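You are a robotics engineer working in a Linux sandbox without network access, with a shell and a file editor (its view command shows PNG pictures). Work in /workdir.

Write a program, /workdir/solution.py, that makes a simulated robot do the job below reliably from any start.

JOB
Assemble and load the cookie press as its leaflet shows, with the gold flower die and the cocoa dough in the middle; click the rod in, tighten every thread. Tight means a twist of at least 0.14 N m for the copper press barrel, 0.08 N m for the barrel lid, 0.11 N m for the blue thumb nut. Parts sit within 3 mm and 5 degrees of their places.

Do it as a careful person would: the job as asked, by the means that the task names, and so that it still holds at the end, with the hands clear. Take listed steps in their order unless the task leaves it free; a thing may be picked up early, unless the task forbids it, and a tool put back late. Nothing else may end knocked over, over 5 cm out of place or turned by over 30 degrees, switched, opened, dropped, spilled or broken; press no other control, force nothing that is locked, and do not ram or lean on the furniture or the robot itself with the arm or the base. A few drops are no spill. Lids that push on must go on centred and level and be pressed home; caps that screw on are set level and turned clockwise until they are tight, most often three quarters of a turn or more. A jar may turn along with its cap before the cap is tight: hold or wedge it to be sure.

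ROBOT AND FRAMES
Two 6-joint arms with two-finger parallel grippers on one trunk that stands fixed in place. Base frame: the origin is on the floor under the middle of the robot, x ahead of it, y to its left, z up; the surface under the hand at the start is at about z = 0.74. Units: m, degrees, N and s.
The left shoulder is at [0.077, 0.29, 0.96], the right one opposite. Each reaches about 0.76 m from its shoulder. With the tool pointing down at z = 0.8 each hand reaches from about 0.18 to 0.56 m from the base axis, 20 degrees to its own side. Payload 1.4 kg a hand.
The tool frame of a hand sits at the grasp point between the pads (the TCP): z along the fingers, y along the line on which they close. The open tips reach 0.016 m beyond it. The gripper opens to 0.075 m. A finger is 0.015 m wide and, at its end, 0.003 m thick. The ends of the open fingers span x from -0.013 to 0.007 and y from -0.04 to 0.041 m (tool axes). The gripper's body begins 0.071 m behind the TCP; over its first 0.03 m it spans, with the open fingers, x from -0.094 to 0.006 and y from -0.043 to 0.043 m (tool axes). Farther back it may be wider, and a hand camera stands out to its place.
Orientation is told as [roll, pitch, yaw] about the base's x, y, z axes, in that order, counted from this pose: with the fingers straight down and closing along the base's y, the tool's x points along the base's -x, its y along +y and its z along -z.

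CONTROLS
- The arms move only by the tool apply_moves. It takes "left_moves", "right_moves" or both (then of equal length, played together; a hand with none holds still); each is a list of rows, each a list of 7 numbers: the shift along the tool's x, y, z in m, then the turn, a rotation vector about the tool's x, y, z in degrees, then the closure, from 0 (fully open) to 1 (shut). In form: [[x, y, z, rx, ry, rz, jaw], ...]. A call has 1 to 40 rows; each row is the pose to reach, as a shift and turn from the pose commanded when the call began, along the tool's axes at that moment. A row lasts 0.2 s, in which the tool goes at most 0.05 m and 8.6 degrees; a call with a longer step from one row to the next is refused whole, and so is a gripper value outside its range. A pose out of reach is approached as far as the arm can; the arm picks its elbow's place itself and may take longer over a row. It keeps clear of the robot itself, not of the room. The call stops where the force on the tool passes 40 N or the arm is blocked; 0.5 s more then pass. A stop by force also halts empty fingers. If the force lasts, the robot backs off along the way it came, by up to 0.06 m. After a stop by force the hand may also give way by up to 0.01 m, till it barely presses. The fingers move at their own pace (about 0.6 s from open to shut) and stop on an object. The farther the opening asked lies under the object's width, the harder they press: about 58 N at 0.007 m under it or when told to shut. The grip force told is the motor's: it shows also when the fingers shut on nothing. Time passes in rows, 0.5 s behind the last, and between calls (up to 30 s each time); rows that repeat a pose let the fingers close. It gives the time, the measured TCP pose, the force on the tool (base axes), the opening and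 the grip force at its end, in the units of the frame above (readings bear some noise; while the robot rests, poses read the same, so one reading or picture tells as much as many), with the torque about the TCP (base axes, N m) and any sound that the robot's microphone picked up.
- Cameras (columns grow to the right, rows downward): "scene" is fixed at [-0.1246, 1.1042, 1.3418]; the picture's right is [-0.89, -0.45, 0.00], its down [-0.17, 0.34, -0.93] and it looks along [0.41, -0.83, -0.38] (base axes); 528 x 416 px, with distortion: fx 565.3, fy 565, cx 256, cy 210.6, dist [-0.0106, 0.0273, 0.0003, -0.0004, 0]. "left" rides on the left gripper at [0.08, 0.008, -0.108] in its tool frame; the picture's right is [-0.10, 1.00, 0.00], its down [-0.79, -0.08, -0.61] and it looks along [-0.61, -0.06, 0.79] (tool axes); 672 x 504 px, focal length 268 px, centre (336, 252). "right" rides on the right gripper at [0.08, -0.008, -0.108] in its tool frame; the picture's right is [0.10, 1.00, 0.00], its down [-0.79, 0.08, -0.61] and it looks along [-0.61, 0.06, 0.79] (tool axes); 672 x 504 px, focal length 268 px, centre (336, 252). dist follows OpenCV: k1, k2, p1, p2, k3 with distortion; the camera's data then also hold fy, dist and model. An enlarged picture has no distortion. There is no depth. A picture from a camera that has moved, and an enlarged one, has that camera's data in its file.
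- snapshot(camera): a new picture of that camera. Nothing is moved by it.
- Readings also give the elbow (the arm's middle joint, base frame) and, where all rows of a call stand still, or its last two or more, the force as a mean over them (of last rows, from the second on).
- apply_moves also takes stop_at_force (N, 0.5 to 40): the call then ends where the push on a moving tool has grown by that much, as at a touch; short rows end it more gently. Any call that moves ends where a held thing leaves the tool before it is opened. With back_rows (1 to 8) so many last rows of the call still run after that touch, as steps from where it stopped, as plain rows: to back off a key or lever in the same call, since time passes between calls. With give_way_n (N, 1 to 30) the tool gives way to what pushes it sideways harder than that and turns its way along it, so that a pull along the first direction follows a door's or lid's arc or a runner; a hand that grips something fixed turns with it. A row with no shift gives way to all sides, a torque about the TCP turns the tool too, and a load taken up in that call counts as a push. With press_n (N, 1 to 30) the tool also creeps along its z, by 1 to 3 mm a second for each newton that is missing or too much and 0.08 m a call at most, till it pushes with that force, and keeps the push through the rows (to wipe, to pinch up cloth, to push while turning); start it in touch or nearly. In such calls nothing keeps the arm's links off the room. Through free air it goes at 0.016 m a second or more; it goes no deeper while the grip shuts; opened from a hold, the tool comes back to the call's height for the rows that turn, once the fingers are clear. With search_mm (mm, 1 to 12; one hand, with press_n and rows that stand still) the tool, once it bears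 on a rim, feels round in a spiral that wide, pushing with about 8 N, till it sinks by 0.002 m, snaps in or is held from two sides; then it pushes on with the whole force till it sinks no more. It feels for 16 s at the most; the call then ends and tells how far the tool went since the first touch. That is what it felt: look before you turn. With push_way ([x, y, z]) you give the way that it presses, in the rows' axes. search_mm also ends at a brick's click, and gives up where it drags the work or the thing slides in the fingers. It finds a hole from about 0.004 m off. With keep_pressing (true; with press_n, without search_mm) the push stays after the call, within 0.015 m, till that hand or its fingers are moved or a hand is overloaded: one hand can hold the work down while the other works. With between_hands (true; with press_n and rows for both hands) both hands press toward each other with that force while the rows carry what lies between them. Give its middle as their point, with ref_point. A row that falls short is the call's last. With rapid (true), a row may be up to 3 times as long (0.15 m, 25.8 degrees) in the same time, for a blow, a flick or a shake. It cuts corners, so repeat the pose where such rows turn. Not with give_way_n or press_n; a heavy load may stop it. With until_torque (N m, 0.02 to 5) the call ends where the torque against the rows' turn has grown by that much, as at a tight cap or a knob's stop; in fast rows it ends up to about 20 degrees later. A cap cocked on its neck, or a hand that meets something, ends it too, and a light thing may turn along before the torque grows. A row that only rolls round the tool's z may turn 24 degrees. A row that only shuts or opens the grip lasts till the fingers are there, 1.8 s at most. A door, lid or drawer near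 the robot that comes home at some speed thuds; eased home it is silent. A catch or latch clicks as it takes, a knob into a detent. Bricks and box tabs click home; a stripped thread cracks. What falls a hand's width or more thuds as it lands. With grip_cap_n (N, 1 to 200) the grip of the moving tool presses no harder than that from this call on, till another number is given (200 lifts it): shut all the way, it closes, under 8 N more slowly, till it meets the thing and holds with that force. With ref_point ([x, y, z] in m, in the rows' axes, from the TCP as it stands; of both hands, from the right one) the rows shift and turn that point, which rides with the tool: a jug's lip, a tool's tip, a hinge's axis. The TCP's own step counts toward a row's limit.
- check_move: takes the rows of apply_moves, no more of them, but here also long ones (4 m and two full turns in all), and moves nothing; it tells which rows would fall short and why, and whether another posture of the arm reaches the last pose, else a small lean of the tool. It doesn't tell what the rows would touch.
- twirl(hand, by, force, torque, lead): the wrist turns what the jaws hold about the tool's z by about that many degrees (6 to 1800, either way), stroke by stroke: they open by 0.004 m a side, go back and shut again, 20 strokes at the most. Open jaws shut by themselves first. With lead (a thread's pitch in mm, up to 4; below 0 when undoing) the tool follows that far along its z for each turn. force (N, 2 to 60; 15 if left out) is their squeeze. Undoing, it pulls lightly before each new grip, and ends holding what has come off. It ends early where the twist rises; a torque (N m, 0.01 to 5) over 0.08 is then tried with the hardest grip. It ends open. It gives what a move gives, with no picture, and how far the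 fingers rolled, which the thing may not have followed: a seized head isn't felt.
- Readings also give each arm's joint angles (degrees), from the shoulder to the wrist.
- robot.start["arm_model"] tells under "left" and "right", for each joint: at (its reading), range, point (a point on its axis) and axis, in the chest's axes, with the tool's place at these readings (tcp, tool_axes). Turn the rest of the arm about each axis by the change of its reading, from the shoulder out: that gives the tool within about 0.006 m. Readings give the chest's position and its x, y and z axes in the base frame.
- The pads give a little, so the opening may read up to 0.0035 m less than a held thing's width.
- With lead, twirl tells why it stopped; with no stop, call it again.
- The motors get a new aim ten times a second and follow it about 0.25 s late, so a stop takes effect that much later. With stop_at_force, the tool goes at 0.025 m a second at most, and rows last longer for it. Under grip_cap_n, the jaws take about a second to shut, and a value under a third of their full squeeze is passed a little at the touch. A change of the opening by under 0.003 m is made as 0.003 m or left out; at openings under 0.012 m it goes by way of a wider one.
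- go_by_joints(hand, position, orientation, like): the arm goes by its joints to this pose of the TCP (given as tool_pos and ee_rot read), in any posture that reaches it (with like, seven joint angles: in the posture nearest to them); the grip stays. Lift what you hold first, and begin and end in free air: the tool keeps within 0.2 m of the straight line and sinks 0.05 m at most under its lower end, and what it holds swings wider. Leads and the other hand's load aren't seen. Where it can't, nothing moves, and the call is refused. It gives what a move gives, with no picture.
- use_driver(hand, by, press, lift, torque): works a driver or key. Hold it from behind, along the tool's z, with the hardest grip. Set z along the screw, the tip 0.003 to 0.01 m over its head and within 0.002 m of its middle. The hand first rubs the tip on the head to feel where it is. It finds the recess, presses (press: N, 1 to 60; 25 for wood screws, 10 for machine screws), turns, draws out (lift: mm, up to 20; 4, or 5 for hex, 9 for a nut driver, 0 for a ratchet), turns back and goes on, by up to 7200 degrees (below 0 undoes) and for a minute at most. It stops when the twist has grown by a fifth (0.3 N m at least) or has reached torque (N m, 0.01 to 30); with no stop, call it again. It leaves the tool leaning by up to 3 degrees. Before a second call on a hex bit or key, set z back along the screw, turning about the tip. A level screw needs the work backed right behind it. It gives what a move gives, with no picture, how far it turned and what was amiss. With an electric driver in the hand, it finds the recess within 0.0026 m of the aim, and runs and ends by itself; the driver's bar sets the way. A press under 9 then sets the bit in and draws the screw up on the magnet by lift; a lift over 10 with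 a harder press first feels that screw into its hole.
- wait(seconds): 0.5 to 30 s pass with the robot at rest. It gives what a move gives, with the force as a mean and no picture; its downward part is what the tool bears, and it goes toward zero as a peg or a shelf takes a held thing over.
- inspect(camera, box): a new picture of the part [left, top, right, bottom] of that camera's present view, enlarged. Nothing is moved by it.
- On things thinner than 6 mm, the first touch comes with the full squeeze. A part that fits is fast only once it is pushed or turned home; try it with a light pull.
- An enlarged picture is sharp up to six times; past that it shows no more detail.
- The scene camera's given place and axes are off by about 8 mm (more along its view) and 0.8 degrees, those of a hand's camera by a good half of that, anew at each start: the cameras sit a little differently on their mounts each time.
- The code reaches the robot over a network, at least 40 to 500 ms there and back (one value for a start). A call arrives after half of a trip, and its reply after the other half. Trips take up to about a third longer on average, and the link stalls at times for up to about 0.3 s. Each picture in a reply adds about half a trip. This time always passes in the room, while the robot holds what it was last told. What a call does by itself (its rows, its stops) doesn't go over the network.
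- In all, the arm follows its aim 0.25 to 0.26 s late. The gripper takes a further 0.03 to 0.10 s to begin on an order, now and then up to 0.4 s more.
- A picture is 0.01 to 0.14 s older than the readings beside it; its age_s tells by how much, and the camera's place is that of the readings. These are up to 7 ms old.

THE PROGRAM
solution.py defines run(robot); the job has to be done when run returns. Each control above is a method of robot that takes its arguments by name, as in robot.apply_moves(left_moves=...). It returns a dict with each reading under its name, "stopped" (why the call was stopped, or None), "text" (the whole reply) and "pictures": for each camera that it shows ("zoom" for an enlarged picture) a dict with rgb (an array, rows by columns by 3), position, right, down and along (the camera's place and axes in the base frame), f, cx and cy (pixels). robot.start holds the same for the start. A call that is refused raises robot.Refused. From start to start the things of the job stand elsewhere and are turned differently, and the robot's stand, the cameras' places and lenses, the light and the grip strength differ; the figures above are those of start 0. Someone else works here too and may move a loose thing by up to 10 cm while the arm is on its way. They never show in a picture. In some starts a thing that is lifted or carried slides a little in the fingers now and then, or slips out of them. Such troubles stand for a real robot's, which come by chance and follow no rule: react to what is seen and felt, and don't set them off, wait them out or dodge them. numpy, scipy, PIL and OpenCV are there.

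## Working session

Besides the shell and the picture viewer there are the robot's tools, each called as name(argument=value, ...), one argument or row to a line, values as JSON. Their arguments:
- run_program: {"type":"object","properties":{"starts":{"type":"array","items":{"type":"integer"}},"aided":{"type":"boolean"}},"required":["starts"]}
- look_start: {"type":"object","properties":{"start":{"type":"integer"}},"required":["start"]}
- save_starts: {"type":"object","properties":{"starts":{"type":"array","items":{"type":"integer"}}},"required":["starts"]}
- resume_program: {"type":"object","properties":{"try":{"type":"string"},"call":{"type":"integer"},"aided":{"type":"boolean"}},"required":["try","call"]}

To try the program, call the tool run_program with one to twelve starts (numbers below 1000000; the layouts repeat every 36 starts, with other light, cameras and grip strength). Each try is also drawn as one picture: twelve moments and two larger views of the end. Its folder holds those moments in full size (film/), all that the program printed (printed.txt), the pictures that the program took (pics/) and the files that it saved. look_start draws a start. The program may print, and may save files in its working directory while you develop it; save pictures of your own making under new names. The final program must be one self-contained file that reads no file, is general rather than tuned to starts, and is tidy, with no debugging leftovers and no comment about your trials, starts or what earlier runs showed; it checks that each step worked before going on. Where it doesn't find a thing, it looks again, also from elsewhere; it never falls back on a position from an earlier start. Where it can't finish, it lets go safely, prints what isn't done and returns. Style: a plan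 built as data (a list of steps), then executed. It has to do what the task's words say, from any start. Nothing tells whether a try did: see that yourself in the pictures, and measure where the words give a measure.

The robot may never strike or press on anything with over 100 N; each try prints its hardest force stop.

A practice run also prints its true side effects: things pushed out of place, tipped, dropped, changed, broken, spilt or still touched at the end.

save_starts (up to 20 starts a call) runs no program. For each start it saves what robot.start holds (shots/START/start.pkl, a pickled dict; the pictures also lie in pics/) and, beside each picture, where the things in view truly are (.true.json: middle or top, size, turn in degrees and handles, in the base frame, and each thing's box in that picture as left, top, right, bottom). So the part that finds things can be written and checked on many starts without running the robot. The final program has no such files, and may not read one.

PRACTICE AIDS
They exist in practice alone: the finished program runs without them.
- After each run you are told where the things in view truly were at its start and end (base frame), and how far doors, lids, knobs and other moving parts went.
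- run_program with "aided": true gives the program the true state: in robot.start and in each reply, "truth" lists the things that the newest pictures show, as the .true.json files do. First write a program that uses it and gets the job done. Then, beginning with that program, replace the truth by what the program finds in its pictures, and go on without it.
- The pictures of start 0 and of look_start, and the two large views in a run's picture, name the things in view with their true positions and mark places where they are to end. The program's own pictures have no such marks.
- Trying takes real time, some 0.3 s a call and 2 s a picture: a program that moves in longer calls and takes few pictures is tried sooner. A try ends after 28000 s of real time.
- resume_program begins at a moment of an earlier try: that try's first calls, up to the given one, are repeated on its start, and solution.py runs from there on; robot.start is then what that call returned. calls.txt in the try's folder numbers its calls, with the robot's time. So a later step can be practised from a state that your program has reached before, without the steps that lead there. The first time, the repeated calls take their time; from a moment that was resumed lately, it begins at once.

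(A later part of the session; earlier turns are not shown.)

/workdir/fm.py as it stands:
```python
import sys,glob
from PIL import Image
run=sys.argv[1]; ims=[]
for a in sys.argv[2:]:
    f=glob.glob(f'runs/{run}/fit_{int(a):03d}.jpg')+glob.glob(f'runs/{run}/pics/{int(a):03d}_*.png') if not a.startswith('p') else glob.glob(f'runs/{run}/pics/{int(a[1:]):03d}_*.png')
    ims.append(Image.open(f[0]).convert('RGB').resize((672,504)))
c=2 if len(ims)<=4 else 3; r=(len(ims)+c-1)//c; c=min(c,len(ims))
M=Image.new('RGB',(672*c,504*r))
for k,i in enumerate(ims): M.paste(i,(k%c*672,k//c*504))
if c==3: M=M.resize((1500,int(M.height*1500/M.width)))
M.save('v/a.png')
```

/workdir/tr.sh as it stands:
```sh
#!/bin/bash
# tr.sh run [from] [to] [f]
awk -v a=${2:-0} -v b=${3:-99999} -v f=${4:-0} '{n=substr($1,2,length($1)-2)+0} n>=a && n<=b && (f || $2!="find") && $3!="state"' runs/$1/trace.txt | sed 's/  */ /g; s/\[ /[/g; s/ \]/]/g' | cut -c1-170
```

View /workdir/v/a.png

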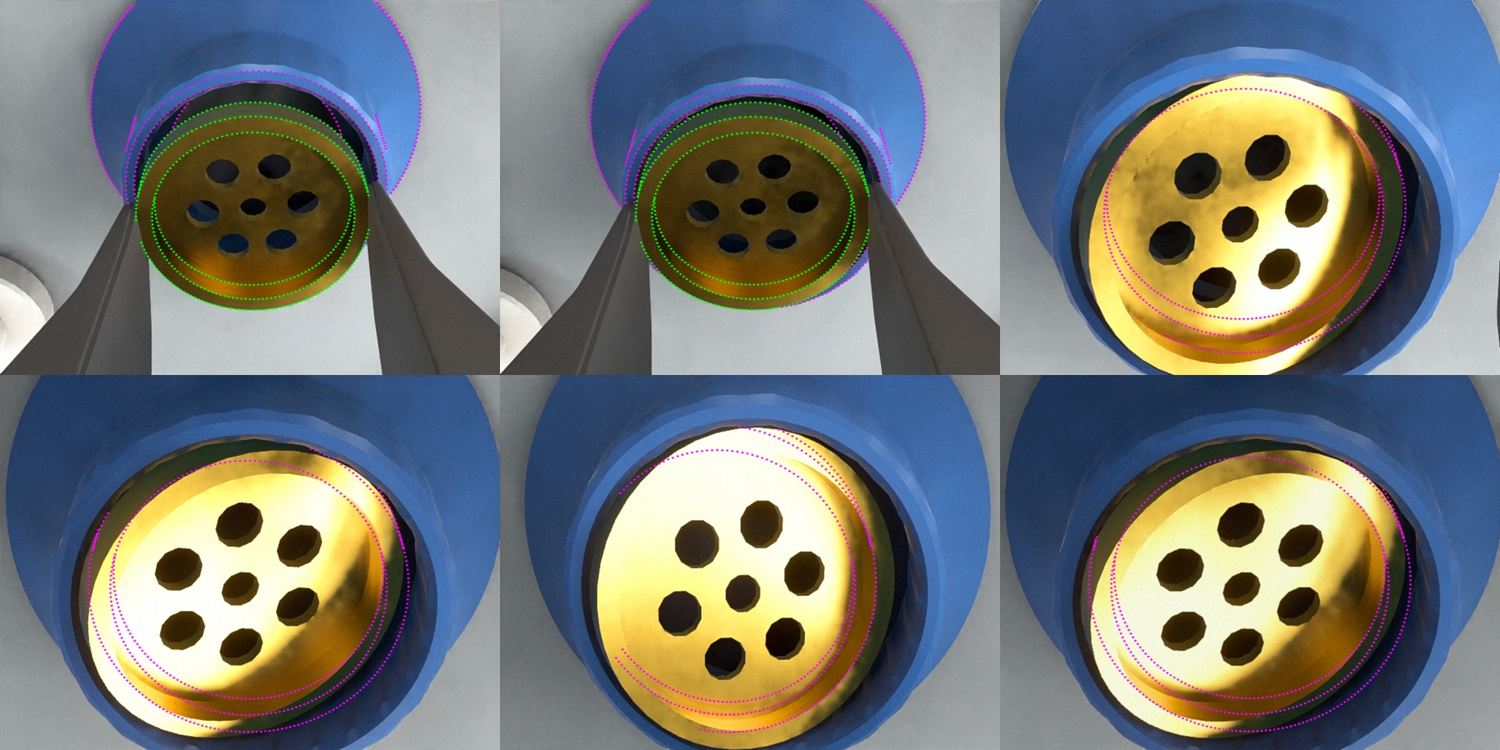

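```bash
cd /workdir && cat src/arm.py
```

```text
# --- One arm ----------------------------------------------------------------------------------------------------------

TABLE = 0.74
# The hand in its tool frame: solids that hide things from its camera, and balls (x, y, z, radius) that cover it.
FINGER = np.array([(6.5, 0, 15.7), (-4.6, 0, 15.8), (-16.9, 0, 2.2), (-34.6, 0, -24.9), (6.45, 2.5, 15.25),
                   (7.6, 6.6, -13.2), (9.3, 20, -49.7), (6.1, 1.7, 15.8), (7, 0, -50), (-50, 0, -50),
                   (-4.6, 2.5, 15.3), (-45, 18, -50)])
PALM = Block([(x, y, z) for x in (-94, 9) for y in (-50, 50) for z in (-62, -125)])
FINGER_BALLS = np.array([(5, 1.5, 14.5, 1.5), (-3, 1.5, 14.5, 1.5), (4.5, 2, 7, 2.5), (-9, 2, 7, 2), (4, 2.5, -2, 3),
                         (-17, 2, -2, 2.5), (4, 3.5, -15, 4), (-12, 3.5, -15, 4), (-27, 3, -15, 4), (1, 7, -32, 7),
                         (-22, 7, -32, 7), (-44, 5, -32, 6), (-3, 11, -52, 11), (-35, 11, -52, 11), (-62, 8, -48, 9),
                         (-92, 8, -58, 9)]) / 1000
HAND_BALLS = np.array([(x, y, -86, 15) for x in (-9, -44, -79) for y in (-28, 0, 28)]
                      + [(-44, 0, -122, 32), (-44, 0, -160, 34), (15, 0, -118, 14), (50, 0, -122, 14),
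                         (88, 0, -121, 24)]) / 1000
# For each joint: how far it trails its aim, how unevenly it starts, the least move worth making, and N m per radian.
FRICTION = np.radians([0.2, 0.8, 0.5, 0.2, 0.22, 0.22])
SCATTER = np.radians([0.06, 0.17, 0.3, 0.13, 0.05, 0.1])
SLACK = np.radians([0.12, 0, 0, 0, 0.2, 0.4])
STIFFNESS = np.array([80, 80, 80, 10, 10, 10])
FULL_GRIP = 200
ROW = 0.048, 8.4  # The longest shift and turn of a row.
FLICK = 0.14


class Trouble(Exception):
    """A step did not go as it should."""


class Lost(Trouble):
    """A thing is not where it should be."""

    def __init__(self, thing, where):
        super().__init__(f"the {thing.name} is not {where}")
        self.thing = thing


class Arm:
    """One arm with its camera. Joint angles q and poses are true ones: the readings plus the offsets found."""

    def __init__(self, robot, side):
        start = robot.start
        self.robot, self.side = robot, side
        self.sign = 1 if side == "left" else -1
        chest = pose(start["chest position"], np.array(start["chest axes"]).T)
        self.chain = self.told = Chain(start["arm_model"][side], chest)
        self.base = self.chain.points[0] * [1, 1, 0]
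        self.offsets, self.errors, self.heard = np.zeros(6), np.zeros(14), ""
        self.note(start)
        along, right = unit([-0.6095, -0.06 * self.sign, 0.7905]), unit([-0.098 * self.sign, 0.9952, 0])
        self.told_mount = camera_pose({"position": [0.0798, 0.008 * self.sign, -0.1077], "right": right,
                                       "down": np.cross(along, right), "along": along})
        self.mount = self.seen_mount = self.told_mount
        self.aim, self.adrift = self.reading, False
        self.friction, self.sag, self.way = FRICTION.copy(), np.zeros(6), np.zeros(6)
        self.doubt = np.array([np.diag([0.004, 0.25 * friction]) ** 2 for friction in FRICTION])
        self.jaw, self.held, self.strained, self.anchored = 0.0, None, False, False
        self.fingers = [Block(FINGER * [1, s, 1]) for s in (-1, 1)]

    def note(self, reply):
        """Take over this arm's readings from a reply."""
        told = {key[len(self.side) + 1:]: value for key, value in reply.items() if key.startswith(self.side + "_")}
        self.reading = self.told.solve(pose(told["tool_pos"], hand_axes(*told["ee_rot"][::-1])))[0]
        self.width, self.squeeze = told["width"], told["grasp_force"]
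        self.force, self.torque = np.array(told.get("mean force", told["ft_force"])), np.array(told["torque"])
        short = self.side + " hand out of reach" in reply["text"]
        self.stopped = reply["stopped"] or ("out of reach" if short else None)
        self.heard += " ".join(line for line in reply["text"].splitlines() if "heard" in line)

    @property
    def q(self):
        return self.reading + self.offsets

    @property
    def tool(self):
        return self.chain.forward(self.q)

    def hand_solids(self):
        tool = self.tool
        fingers = [(finger, tool @ pose([0, s * self.width / 2, 0])) for finger, s in zip(self.fingers, (-1, 1))]
        return fingers + [(PALM, tool)]

    def balls(self, q, width=None):
        """Centres [..., n, 3] and radii of balls that cover the hand, wrist and arm."""
        links = self.chain.links(q)
        tool = links[..., 5, :, :] @ self.chain.tool
        half = np.array([0, (max(self.width, 0.0751 * (1 - self.jaw)) if width is None else width) / 2, 0, 0])
        hand = np.vstack([FINGER_BALLS + half, (FINGER_BALLS + half) * [1, -1, 1, 1], HAND_BALLS])
        centres = [carried(tool, hand[:, :3])]
        p = self.chain.points
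        on_links = [(1, p[1:2] + np.outer([0.5, 0.75, 1], p[2] - p[1])),
                    (2, p[2:3] + np.outer([0.25, 0.5, 0.75, 1], p[3] - p[2])),
                    (3, np.array([p[4] + 0.02 * unit(p[4] - self.chain.wrist)]))]
        centres += [carried(links[..., link, :, :], points) for link, points in on_links]
        return np.concatenate(centres, -2), np.r_[hand[:, 3], np.full(8, 0.042)]

    def send(self, aims, **options):
        """Play commanded joint angles as rows."""
        aims, longer = np.clip(aims, self.told.low, self.told.high), 3 if options.get("rapid") else 1
        for _ in range(3):
            tools = self.chain.forward(np.vstack([self.aim, aims]))
            counts = [int(max(np.divide(gap(a, b), ROW)) / longer) + 1 for a, b in zip(tools, tools[1:])]
            starts = np.vstack([self.aim, aims])
            aims = np.vstack([np.linspace(a, b, n + 1)[1:] for a, b, n in zip(starts, aims, counts)])
        for part in np.split(aims, range(40, len(aims), 40)):
            steps = inv(self.chain.forward(self.aim)) @ self.chain.forward(part)
            rows = np.c_[steps[:, :3, 3], np.degrees(rotvec(steps[:, :3, :3])), np.full(len(part), self.jaw)]
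            self.note(self.robot.apply_moves(**{self.side + "_moves": rows.tolist()}, **options))
            self.aim = part[-1]
            if self.stopped:
                self.lose_aim()
                break

    def lose_aim(self):
        """After a stop, the pose that the robot counts its rows from is no longer known exactly."""
        self.aim, self.adrift, self.way = self.reading + self.sag, True, np.zeros(6)
        self.doubt[:, 0, 0] += 1e-4

    def regain_aim(self):
        """Make the commanded pose known again, by commanding the present one outright."""
        if self.adrift:
            T = self.told.forward(self.reading)
            position, orientation = T[:3, 3].tolist(), rpy(T[:3, :3]).tolist()
            self.note(self.robot.go_by_joints(hand=self.side, position=position, orientation=orientation))
            self.aim, self.adrift, self.sag, self.way = self.told.solve(T)[0], False, np.zeros(6), np.zeros(6)

    def follow(self, path, speed, steady=False, learn=True, push=0.0, **options):
        """Move along joint angles at a speed in m a row.

        Each joint is led by its sag and friction, and by what it takes to push down with push N."""
        path = np.vstack([self.q, path])
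        tools = self.chain.forward(path)
        shift = np.linalg.norm(np.diff(tools[:, :3, 3], axis=0), axis=1)
        turn = np.linalg.norm(rotvec(np.swapaxes(tools[:-1, :3, :3], 1, 2) @ tools[1:, :3, :3]), axis=1)
        turn = np.maximum(turn, np.abs(np.diff(path, axis=0)).max(1))
        turn_speed = min(0.4 if options.get("rapid") else 0.14 if steady else 0.1, 5 * speed)
        rows = np.r_[0, np.cumsum(np.maximum(shift / speed, turn / turn_speed) + 1e-9)]
        count = int(rows[-1] * (1 if steady else 1.5)) + (1 if steady else 2)
        share = np.arange(count + 1) / count
        share = share if steady else share ** 2 * (3 - 2 * share)
        goals = np.stack([np.interp(share * rows[-1], rows, joint) for joint in path.T], 1)
        aims, mark, way = [], goals[0], np.zeros(6)
        for goal in goals[1:]:
            moves = np.abs(goal - mark) > 5e-4
            way, mark = np.where(moves, np.sign(goal - mark), way), np.where(moves, goal, mark)
            lead = self.sag + self.friction * way + (self.bearing(goal, push) if push else 0)
            aims.append(goal - self.offsets + lead)
        before, self.way, self.strained = self.reading, way, True
        self.send(np.array(aims), **options)
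        self.doubt[:, 0, 0] += 1e-4 * shift.sum() + 1e-7
        if learn and not (self.stopped or options or push):
            surprise = np.clip(self.aim - self.reading - self.sag - self.friction * way, -0.02, 0.02)
            stuck = np.abs(self.reading - before) < 5e-4
            surprise = np.where(stuck, np.abs(goals[-1] - goals[0]).clip(0, 0.003) * way, surprise)
            self.learn(surprise, np.abs(mark - goals[0]) > 5e-4, 0.002 + 0.06 * speed)

    def learn(self, surprise, moved, noise):
        """A Kalman step for each joint's sag and friction, from how far it ended off its expected place."""
        effect = np.stack([moved, self.way * moved], 1)
        spread = np.einsum("jab,jb->ja", self.doubt, effect)
        gain = spread / (np.sum(spread * effect, 1) + noise ** 2)[:, None]
        self.doubt -= gain[:, :, None] * spread[:, None]
        self.sag = np.clip(self.sag + gain[:, 0] * surprise, -0.04, 0.04)
        self.friction = np.clip(self.friction + gain[:, 1] * surprise, 0.3 * FRICTION, 2.5 * FRICTION)

    def line(self, goal, start=None):
        """Joint angles along the straight way to a pose."""
        start = self.tool if start is None else start
        shift, turn = gap(start, goal)
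        count = int(max(shift / 0.004, turn / 2)) + 1
        path, room = self.chain.solve(np.array([between(start, goal, (k + 1) / count) for k in range(count)]))
        if room[-1] < -0.02:
            raise Trouble(f"the {self.side} arm cannot reach there")
        return path

    def slide(self, goal, within=None, point=(0, 0, 0), speed=0.008, rise=0.45):
        """Go straight to a pose.

        With within, correct until a point of the tool is that near; its height counts by the share rise."""

        def miss(q):
            tool = self.chain.forward(q)
            shift, turn = apply(goal, point) - apply(tool, point), rotvec(goal[:3, :3] @ tool[:3, :3].T)
            return np.r_[shift * [1, 1, rise], 0.04 * turn]

        if gap(self.tool, goal)[0] > 0.004 or gap(self.tool, goal)[1] > 1.5:
            self.follow(self.line(goal), speed)
            self.expect_free()
        for attempt in range(8 if within else 0):
            if np.linalg.norm(miss(self.q)) < within * (1 + attempt / 6):
                break
            if attempt > 1 and np.linalg.norm(miss(self.q)) > 0.012:
                raise Trouble(f"the {self.side} hand does not get to its place")
            self.nudge(miss)

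    def nudge(self, miss):
        """Correct a small miss, a function of the joint angles, with the joints that do it with the least scatter."""
        now = miss(self.q)
        J = np.array([(now - miss(self.q + 1e-4 * joint)) / 1e-4 for joint in np.eye(6)]).T
        choices = []
        for used in np.array(list(np.ndindex((2,) * 6))[1:]):
            step = np.linalg.lstsq(J * used, now, rcond=1e-6)[0] * used
            choices.append((np.sum((J @ step - now) ** 2) + np.sum((J * SCATTER * used) ** 2), step))
        self.follow([self.q + min(choices, key=lambda choice: choice[0])[1]], 0.01, steady=True)
        self.expect_free()

    def bearing(self, q, force):
        """How far each joint has to be aimed beyond its place for the tool to push down with a force."""
        heights = self.chain.forward(np.vstack([q, q + 1e-4 * np.eye(6)]))[:, 2, 3]
        return -force * (heights[1:] - heights[0]) / 1e-4 / STIFFNESS

    def flick(self, bottom):
        """Aim steadily down to a pose and snatch the aim back, so that the hand turns round some 0.02 m short of it."""
        aims = np.array([shifted(bottom, share * FLICK * UP) for share in (1, 0.75, 0.5, 0.25, 0, 1)])
        path = self.chain.solve(aims)[0]
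        self.send(path - self.offsets, rapid=True)

    def expect_free(self):
        if self.stopped:
            raise Trouble(f"the {self.side} arm was stopped: {self.stopped}")

    def rest(self):
        """Take a fresh reading."""
        self.note(self.robot.wait(seconds=0.5))
        return self

    def relax(self):
        """Aim each joint at where it is, so that it rests in the middle of its friction."""
        if self.strained:
            self.way, self.strained = np.zeros(6), False
            self.send(np.array([self.reading + self.sag]))

    def spans(self, width, within):
        """Whether the opening is that of fingers whose pads press on something so wide."""
        return abs(self.width + 0.0015 - width) < within

    def open_on_the_way(self, opening):
        self.jaw = float(np.clip(1 - opening / 0.0751, 0, 1))

    def set_jaw(self, opening, force=None):
        """Open to a width, or shut (opening 0) with a force."""
        self.relax()
        self.jaw = float(np.clip(1 - opening / 0.0751, 0, 1))
        self.doubt[:, 0, 0] += 1e-5
        self.send(np.array([self.aim] * 2), **({} if force is None else {"grip_cap_n": force}))

    def step_jaw(self, opening):
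        self.jaw = 1 - opening / 0.0751
        self.send(np.array([self.aim]))

    def gauge(self, opening):
        """Go to about that opening and tell it more finely than it reads.

        The jaws move by whole millimetres, so how they round a half shows on which side of the reading they are."""
        self.set_jaw(opening + 0.0045, FULL_GRIP)
        asked = self.width - 0.0045
        self.step_jaw(asked)
        return asked + math.copysign(0.00039, self.width - asked)

    def pinch(self, width):
        """Hold something brittle with a few newtons: close to its width, and a little more if that is hardly felt.

        The jaws squeeze hard if their step ends short of what was asked, so a little less than the step is asked."""
        aim = width + 0.0001
        for _ in range(2):
            opening = self.gauge(width + 0.005)
            aim = opening - math.floor((opening - aim + 0.001) * 1000) / 1000
            self.step_jaw(aim + 0.00027)
            if self.squeeze + self.rest().squeeze > 1.8:
                return
            aim -= 0.0005

    def picture(self, points=None):
        """A new picture, enlarged round the points if any are given; T is the camera's pose."""
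        box = None
        if points is not None:
            seen = apply(inv(self.tool @ self.mount), points)
            pixels = 267.6 * seen[:, :2] / np.maximum(seen[:, 2:], 0.02) + [336, 252]
            low, high = np.clip(pixels.min(0), 0, [672, 504]), np.clip(pixels.max(0), 0, [672, 504])
            size = np.array([4, 3]) * int(np.clip(np.max((high - low) / [4, 3]) + 1, 28, 168))
            corner = np.clip((low + high - size) / 2, 0, [672, 504] - size).astype(int)
            box = [*corner.tolist(), *(corner + size).tolist()] if size[0] < 600 else None
        if box:
            data = self.robot.inspect(camera=self.side, box=box)["pictures"]["zoom"]
        else:
            data = self.robot.snapshot(camera=self.side)["pictures"][self.side]
        return self.adopt(data)

    def adopt(self, data):
        """A Picture of the camera's data, with its true pose and the hand that shows in it."""
        self.reading = self.told.solve(camera_pose(data) @ inv(self.told_mount))[0]
        picture = Picture(data)
        picture.arm, picture.reading = self, self.reading
        self.place(picture)
        picture.hand = [(shape, inv(picture.T) @ T) for shape, T in self.hand_solids()]
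        return picture

    def place(self, picture):
        picture.T, picture.maps = self.chain.forward(picture.reading + self.offsets) @ self.mount, {}

    def corrected(self, errors):
        """Joint offsets, kinematics and camera mount for errors of the joints (6), stand (5) and camera aim (3)."""
        foot = pose(self.told.points[0])
        stand = foot @ pose(errors[6:9], rot([*errors[9:11], 0])) @ inv(foot)
        chain = self.told.moved(stand)
        chain.low, chain.high = chain.low + errors[:6], chain.high + errors[:6]
        return errors[:6], chain, pose(axes=rot(errors[11:])) @ self.seen_mount

    def find_mount(self, picture):
        """Place the camera on the hand by the edges of the open fingers."""
        body = []
        for s in (-1, 1):
            v = FINGER * [1, s, 1] + [0, s * self.width * 500, 0]
            edges = (0, 1), (1, 2), (2, 3), (4, 5), (5, 6)
            lines = [(0.9 * v[a] + 0.1 * v[b], 0.1 * v[a] + 0.9 * v[b]) for a, b in edges]
            body.append((Lines(v, lines + [(v[7] - [0, 0.4, 0], v[7] + [0, 0.4, 0])]), np.eye(4)))
        guess = inv(self.told_mount)
        fit = locate(picture, body, guess, pose(axes=guess[:3, :3]), [0.005] * 3 + [0.008] * 3)
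        if fit is None or fit.support < 0.5:
            return False
        self.mount = self.seen_mount = inv(fit.T)
        return True


def camera_pose(data):
    u, _, v = np.linalg.svd(np.array([data["right"], data["down"], data["along"]]).T)
    return pose(data["position"], u @ v)
```

```bash
cd /workdir && ls runs/111_start116/pics | tail -12 | tr '\n' ' '; python3 fm.py 111_start116 121 131 p146 p148
```

```text
144_zoom.json 144_zoom.png 155_zoom.json 155_zoom.png 171_left.json 171_left.png 174_left.json 174_left.png 176_left.json 176_left.png 178_left.json 178_left.png Traceback (most recent call last):
  File "/workdir/fm.py", line 6, in <module>
    ims.append(Image.open(f[0]).convert('RGB').resize((672,504)))
                          ~^^^
IndexError: list index out of range
```

View /workdir/v/a.png

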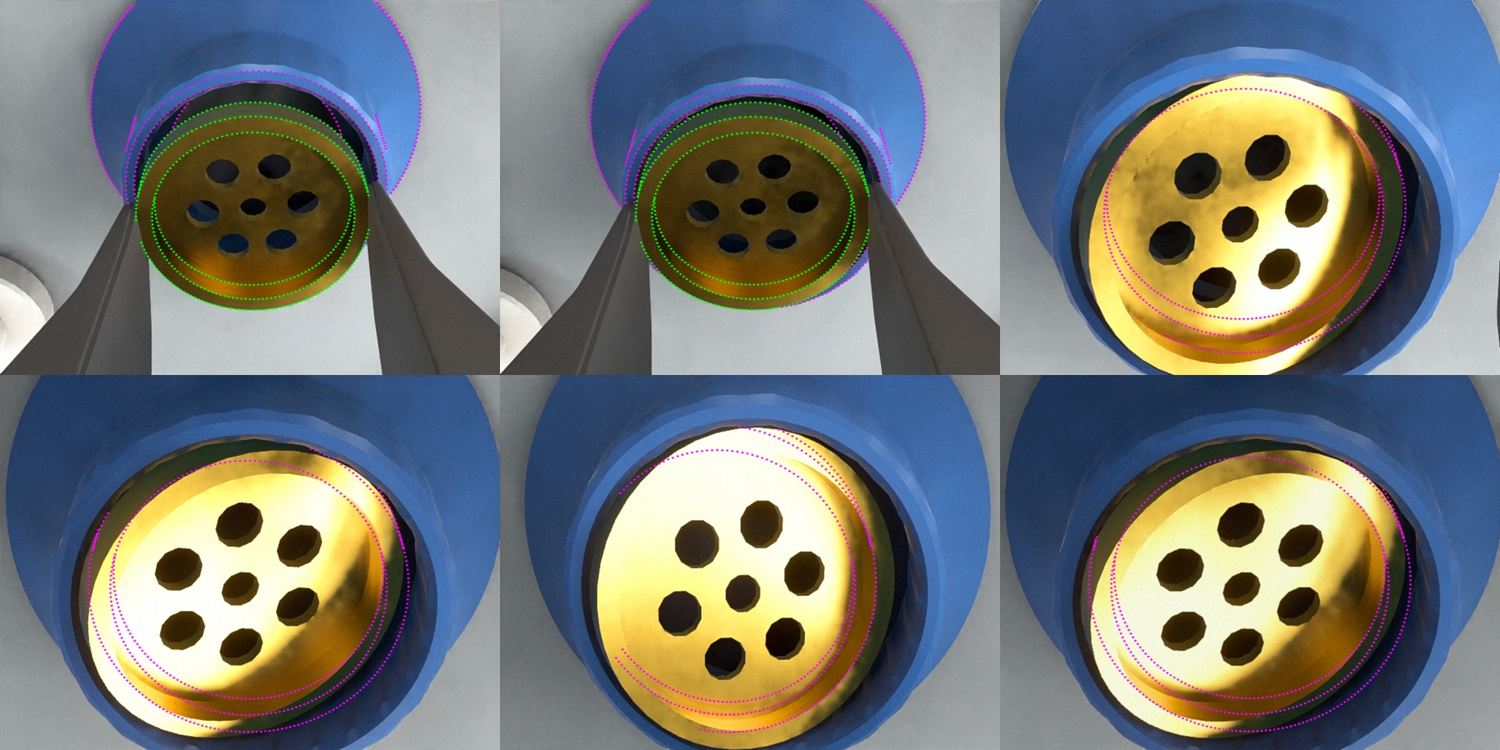

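```bash
cd /workdir && python3 fm.py 111_start116 121 131 p171 p174 && echo ok
```

```text
ok
```

View /workdir/v/a.png

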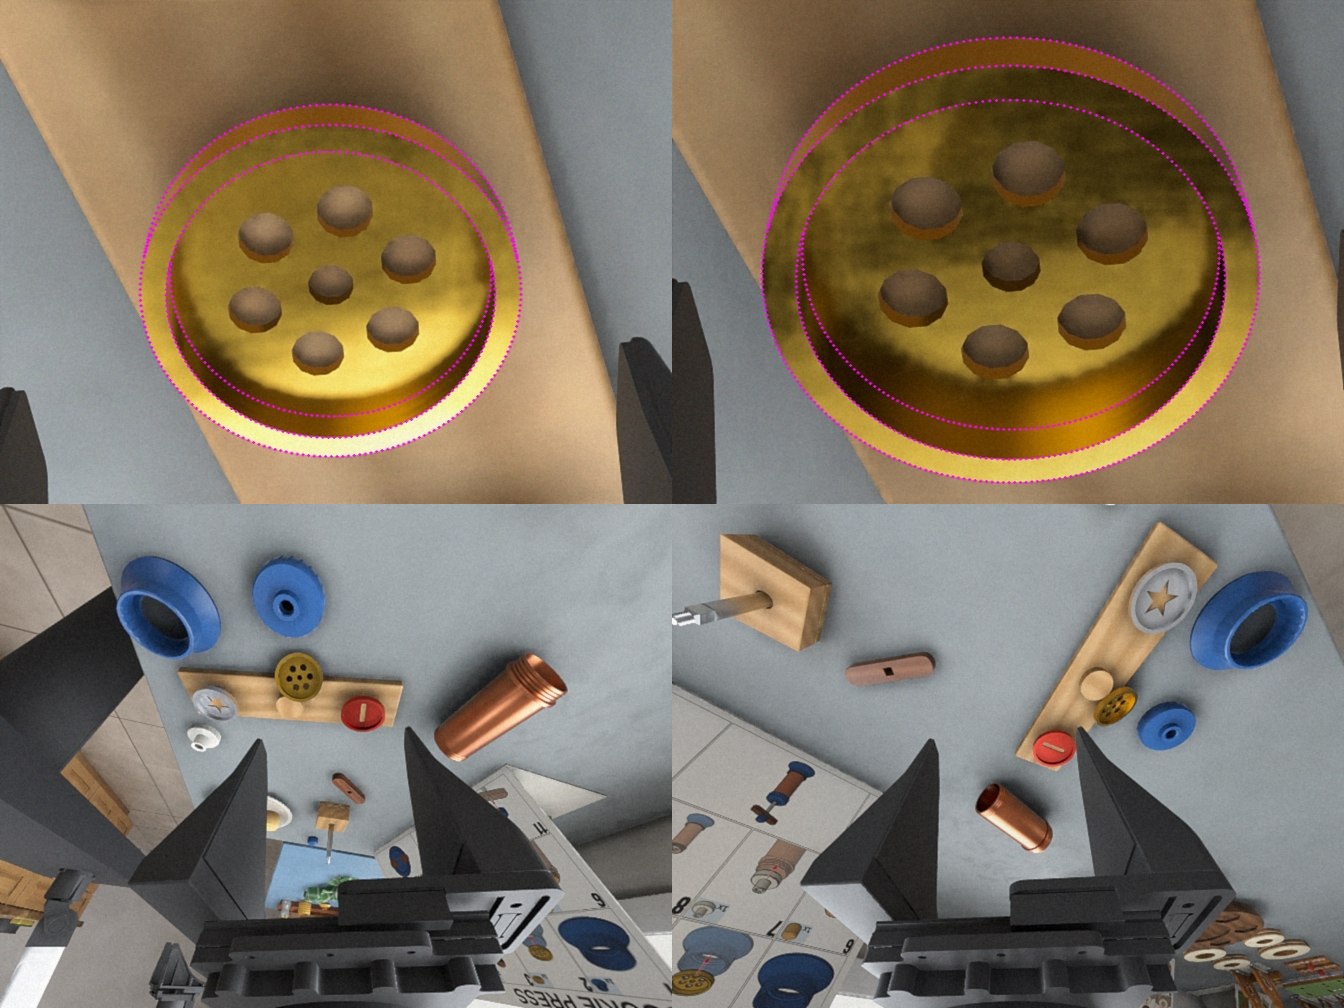

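```bash
cd /workdir && ./tr.sh 111_start117 300 483 1 | cut -c1-150 | head -90; echo -----; ./tr.sh 111_start120 235 330 1 | cut -c1-150 | head -40
```

```text
[300] lower from 142.0 to 125.0 reached 126.4 off [0.54 0.64] tilt 1.0 F [0.7 0.6 -1.9]
[301] find cocoa sup 0.80 seen 120 shift [-0.25 0.11 0.21] turn [-0.06 -0.29 -0.]
[305] find foot sup 0.93 seen 276 shift [-0.17 -0.94 -0.06] turn [-0.29 -0.1 0.]
[306] find cocoa sup 0.97 seen 110 shift [-0.3 1.03 1.] turn [-0.17 0.16 -0.]
[306] in_place cocoa True [-0.79 0.68 50.41] tilt 0.3
[306] == step 7 insert honey
[309] find honey sup 0.83 seen 154 shift [-1.52 -0.45 2.94] turn [-0.31 0.28 -0.]
[313] find honey sup 0.80 seen 152 shift [1.61 0.29 -0.52] turn [0.02 0.12 0.]
[326] find honey sup 0.90 seen 138 shift [-0.26 0.03 0.66] turn [-0.88 1.92 -0.01]
[326] take honey left cost 4.3 lean 0 w 38.1 f 1.7 grip err [-0.81 0.24 -1.78] [0.33 2.53 -0.11]
[329] find honey sup 0.84 seen 138 shift [-0.02 0.01 0.04] turn [-0.02 -0.13 -0.]
[330] find foot sup 0.90 seen 845 shift [0.59 2.74 0.36] turn [0.29 0.15 -0.]
[333] find honey sup 0.84 seen 138 shift [-0.05 0.01 0.06] turn [0.13 0.45 -0.]
[333] find press sup 0.89 seen 392 shift [-0.97 -2.35 0.43] turn [-0.13 0.08 0.]
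[333] sight honey shift [-0.76 -2.02 0.45] at [2.38 1.45 143.34]
[337] find honey sup 0.84 seen 138 shift [-0.01 0.02 0.04] turn [0.07 0.06 -0.01]
[337] find press sup 0.90 seen 408 shift [-0.25 -0.01 0.32] turn [-0.14 0.09 0.]
[337] sight honey shift [-0.02 0.32 0.33] at [1.71 -0.07 141.5]
[344] lower from 142.3 to 125.3 reached 127.1 off [0.44 0.86] tilt 0.9 F [0.8 0.5 -0.7]
[345] find honey sup 0.71 seen 139 shift [-0.14 0.02 -0.02] turn [0.13 0.62 0.01]
[349] find foot sup 0.94 seen 283 shift [0.12 0.25 0.38] turn [-0.15 -0.15 0.]
[350] find honey sup 0.98 seen 108 shift [-0.47 -0.18 1.46] turn [-0.62 0.16 -0.]
[350] in_place honey True [-0.28 -0.55 80.3] tilt 0.6
[350] == step 8 insert piston
[352] find piston sup 0.00 seen 395 shift [0.67 -0.96 0.29] turn [0. 0. 0.]
[353] find piston sup 0.05 seen 388 shift [21.46 -4.33 1.81] turn [-0. 0.01 -0.]
[353] !! insert piston: the piston is not where it was
[363] find piston sup 0.91 seen 393 shift [5.11 1.74 -0.09] turn [-0.27 -0.21 -0.]
[367] find piston sup 0.94 seen 369 shift [0.15 -0.96 0.45] turn [0.01 -0.08 0.]
[371] find piston sup 0.90 seen 330 shift [0.45 -0.28 0.37] turn [-0.16 -0.11 -0.02]
[371] take piston left cost 7.6 lean 34 w 17.1 f 24.5 grip err [-0.56 0.13 -1.18] [0.03 0. -0.04]
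[373] find piston sup 0.86 seen 330 shift [-0.06 0.04 0.02] turn [0.03 0.02 0.]
[379] lower from 6.0 to -9.0 reached -0.6 off [3.67 -1.72] tilt 1.1 F [0.2 -0.4 -0.4]
[382] find piston sup 0.89 seen 393 shift [-0.93 -0.53 -0.2] turn [-0.41 0.06 0.]
[384] find piston sup 0.85 seen 448 shift [-2.79 1.87 -0.12] turn [0.06 0.17 -0.]
[387] find piston sup 0.87 seen 367 shift [1.46 0.6 -0.08] turn [-0.03 0.05 -0.]
[393] find piston sup 0.85 seen 327 shift [-0.39 0.25 0.66] turn [0.02 -0.08 0.]
[393] take piston left cost 1.7 lean 0 w 17.1 f 24.5 grip err [0.21 0.3 -1.1] [0.53 -0.39 -0.28]
[395] find piston sup 0.84 seen 334 shift [0.54 -0.08 -0.19] turn [-0.26 -1.97 -0.01]
[396] find foot sup 0.91 seen 875 shift [1.51 1.57 -0.29] turn [0.15 0.05 -0.]
[399] find piston sup 0.85 seen 333 shift [-0.04 0.01 0.1] turn [-0. -0.01 -0.]
[399] find press sup 0.89 seen 417 shift [-1.47 -2.69 0.53] turn [-0.15 0.1 0.]
[399] sight piston shift [-1.23 -2.31 0.54] at [2.61 1.33 144.16]
[402] find piston sup 0.84 seen 334 shift [0. 0.01 -0.01] turn [0.02 0.02 -0.]
[402] find press sup 0.90 seen 444 shift [-0.08 -0.02 0.54] turn [-0.15 0.06 0.]
[402] sight piston shift [0.06 0.34 0.55] at [1. 0.02 141.15]
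[410] lower from 142.5 to 121.5 reached 123.0 off [-0.89 0.27] tilt 0.8 F [-1.6 0.7 0.]
[413] find foot sup 0.89 seen 814 shift [-0.3 0.61 0.15] turn [-0.17 0.15 0.]
[414] find piston sup 0.94 seen 288 shift [-0.9 0. 0.04] turn [-0.03 0.52 -0.]
[414] in_place piston True [-0.82 -0.48 108.28] tilt 0.1
[414] == step 9 insert rod
[417] find rod sup 0.89 seen 179 shift [3.14 1.46 1.69] turn [-0.01 -0.08 -0.04]
[423] find rod sup 0.86 seen 177 shift [1.4 -1.74 0.53] turn [0.11 0.02 0.01]
[429] find rod sup 0.88 seen 177 shift [0.55 0.2 -0.2] turn [0.21 -0.85 -0.01]
[429] feel_rod pad at 51.7
[429] take rod right cost 7.8 lean 34 w 9.1 f 51.2 grip err [-0.63 0.14 0.04] [0.17 0.96 0.02]
[431] find rod sup 0.88 seen 180 shift [-0.26 -0.47 0.23] turn [0.45 -0.22 0.07]
[431] feel_rod pad at 51.4
[432] find foot sup 0.93 seen 601 shift [0.08 1.78 3.14] turn [0.71 -0.66 -0.]
[433] find piston sup 0.87 seen 236 shift [-0.16 -1. 1.39] turn [-0.11 -0.01 -7.84]
[435] find rod sup 0.87 seen 178 shift [-0.11 -0.23 0.01] turn [-0.07 -0.04 0.14]
[435] feel_rod pad at 51.4
[435] find press sup 0.66 seen 409 shift [-0.04 -0.43 -0.01] turn [-0.02 0.01 -0.]
[435] sight rod shift [-0. -0.39 -0.02] at [-1.25 -5.54 143.49]
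[442] find rod sup 0.87 seen 178 shift [0.15 0.36 -0.17] turn [-0.21 0.13 0.32]
[442] feel_rod pad at 51.6
[442] find press sup 0.71 seen 447 shift [0.3 -0.67 1.05] turn [0.01 -0.01 0.]
[442] sight rod shift [0.28 -0.7 1.05] at [-1.13 -1.07 135.24]
[445] find rod sup 0.85 seen 179 shift [0.09 0.17 -0.1] turn [-0.18 0.06 0.15]
[445] feel_rod pad at 51.7
[445] find press sup 0.70 seen 420 shift [1.02 -0.33 0.6] turn [0. -0.01 0.]
[445] sight rod shift [0.99 -0.33 0.6] at [-0.94 -1.86 137.86]
[454] lower from 141.9 to 126.9 reached 125.8 off [-0.35 2.52] tilt 0.2 F [0.3 -0.3 -0.7]
[457] find foot sup 0.95 seen 442 shift [0.36 -0.78 -0.93] turn [0.02 -0.03 -0.]
[458] find rod sup 0.93 seen 201 shift [-0.97 -1.56 0.38] turn [0.71 -0.31 0.03]
[458] in_place rod True [-0.12 -1.35 121.42] tilt 0.3
[458] == step 10 click rod
[461] find foot sup 0.63 seen 935 shift [-2.76 -2.34 -0.32] turn [-0.53 0.17 0.]
[462] find rod sup 0.92 seen 184 shift [1.27 1.01 -0.2] turn [-0.49 0.01 -0.05]
[466] flick bottom -12.2
[467] flick bottom -12.9
[468] flick bottom -13.6
[469] flick bottom -14.3
[470] flick bottom -15.0
[471] flick bottom -15.7
[472] flick bottom -16.4
[473] flick bottom -17.1
[474] flick bottom -17.8
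[475] flick bottom -18.5
[476] flick bottom -19.2
-----
[236] find foot sup 0.94 seen 274 shift [-1. 0.1 -0.06] turn [0.03 -0.1 -0.]
[237] find honey sup 0.99 seen 111 shift [1.43 -1.07 1.39] turn [0.08 0.45 0.]
[237] in_place honey True [1.67 0.18 21.42] tilt 0.3
[237] == step 6 insert cocoa
[239] find cocoa sup 0.73 seen 155 shift [0.97 -1.65 2.1] turn [-0.24 0.26 0.]
[248] find cocoa sup 0.73 seen 153 shift [0.62 0.24 0.79] turn [-0.03 0.11 -0.]
[256] find cocoa sup 0.86 seen 149 shift [0.11 -0.27 0.31] turn [0.64 0.85 0.01]
[256] take cocoa left cost 3.4 lean 10 w 38.7 f 3.3 grip err [0.98 0.26 0.79] [0.46 -0.9 -0.15]
[257] HEARD heard: thud
[257] STOPPED stopped in row 18 (left hand): the held thing left the tool; the commanded pose is now the measured one
[257] !! insert cocoa: the left arm was stopped: stopped in row 18 (left hand): the held thing left the tool; the commanded pose is now the measured o
[266] lower from 6.0 to -9.0 reached -9.5 off [2.08 -1.71] tilt 0.2 F [-1.5 -0.4 -0.5]
[269] find cocoa sup 0.00 seen 154 shift [-0.98 0.41 -0.05] turn [-0. -0. -0.]
[270] find cocoa sup 0.04 seen 140 shift [10.03 20.14 1.2] turn [0. -0. 0.]
[270] !! insert cocoa: the cocoa is not where it was
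[321] !! insert cocoa: the cocoa is not to be seen anywhere
```

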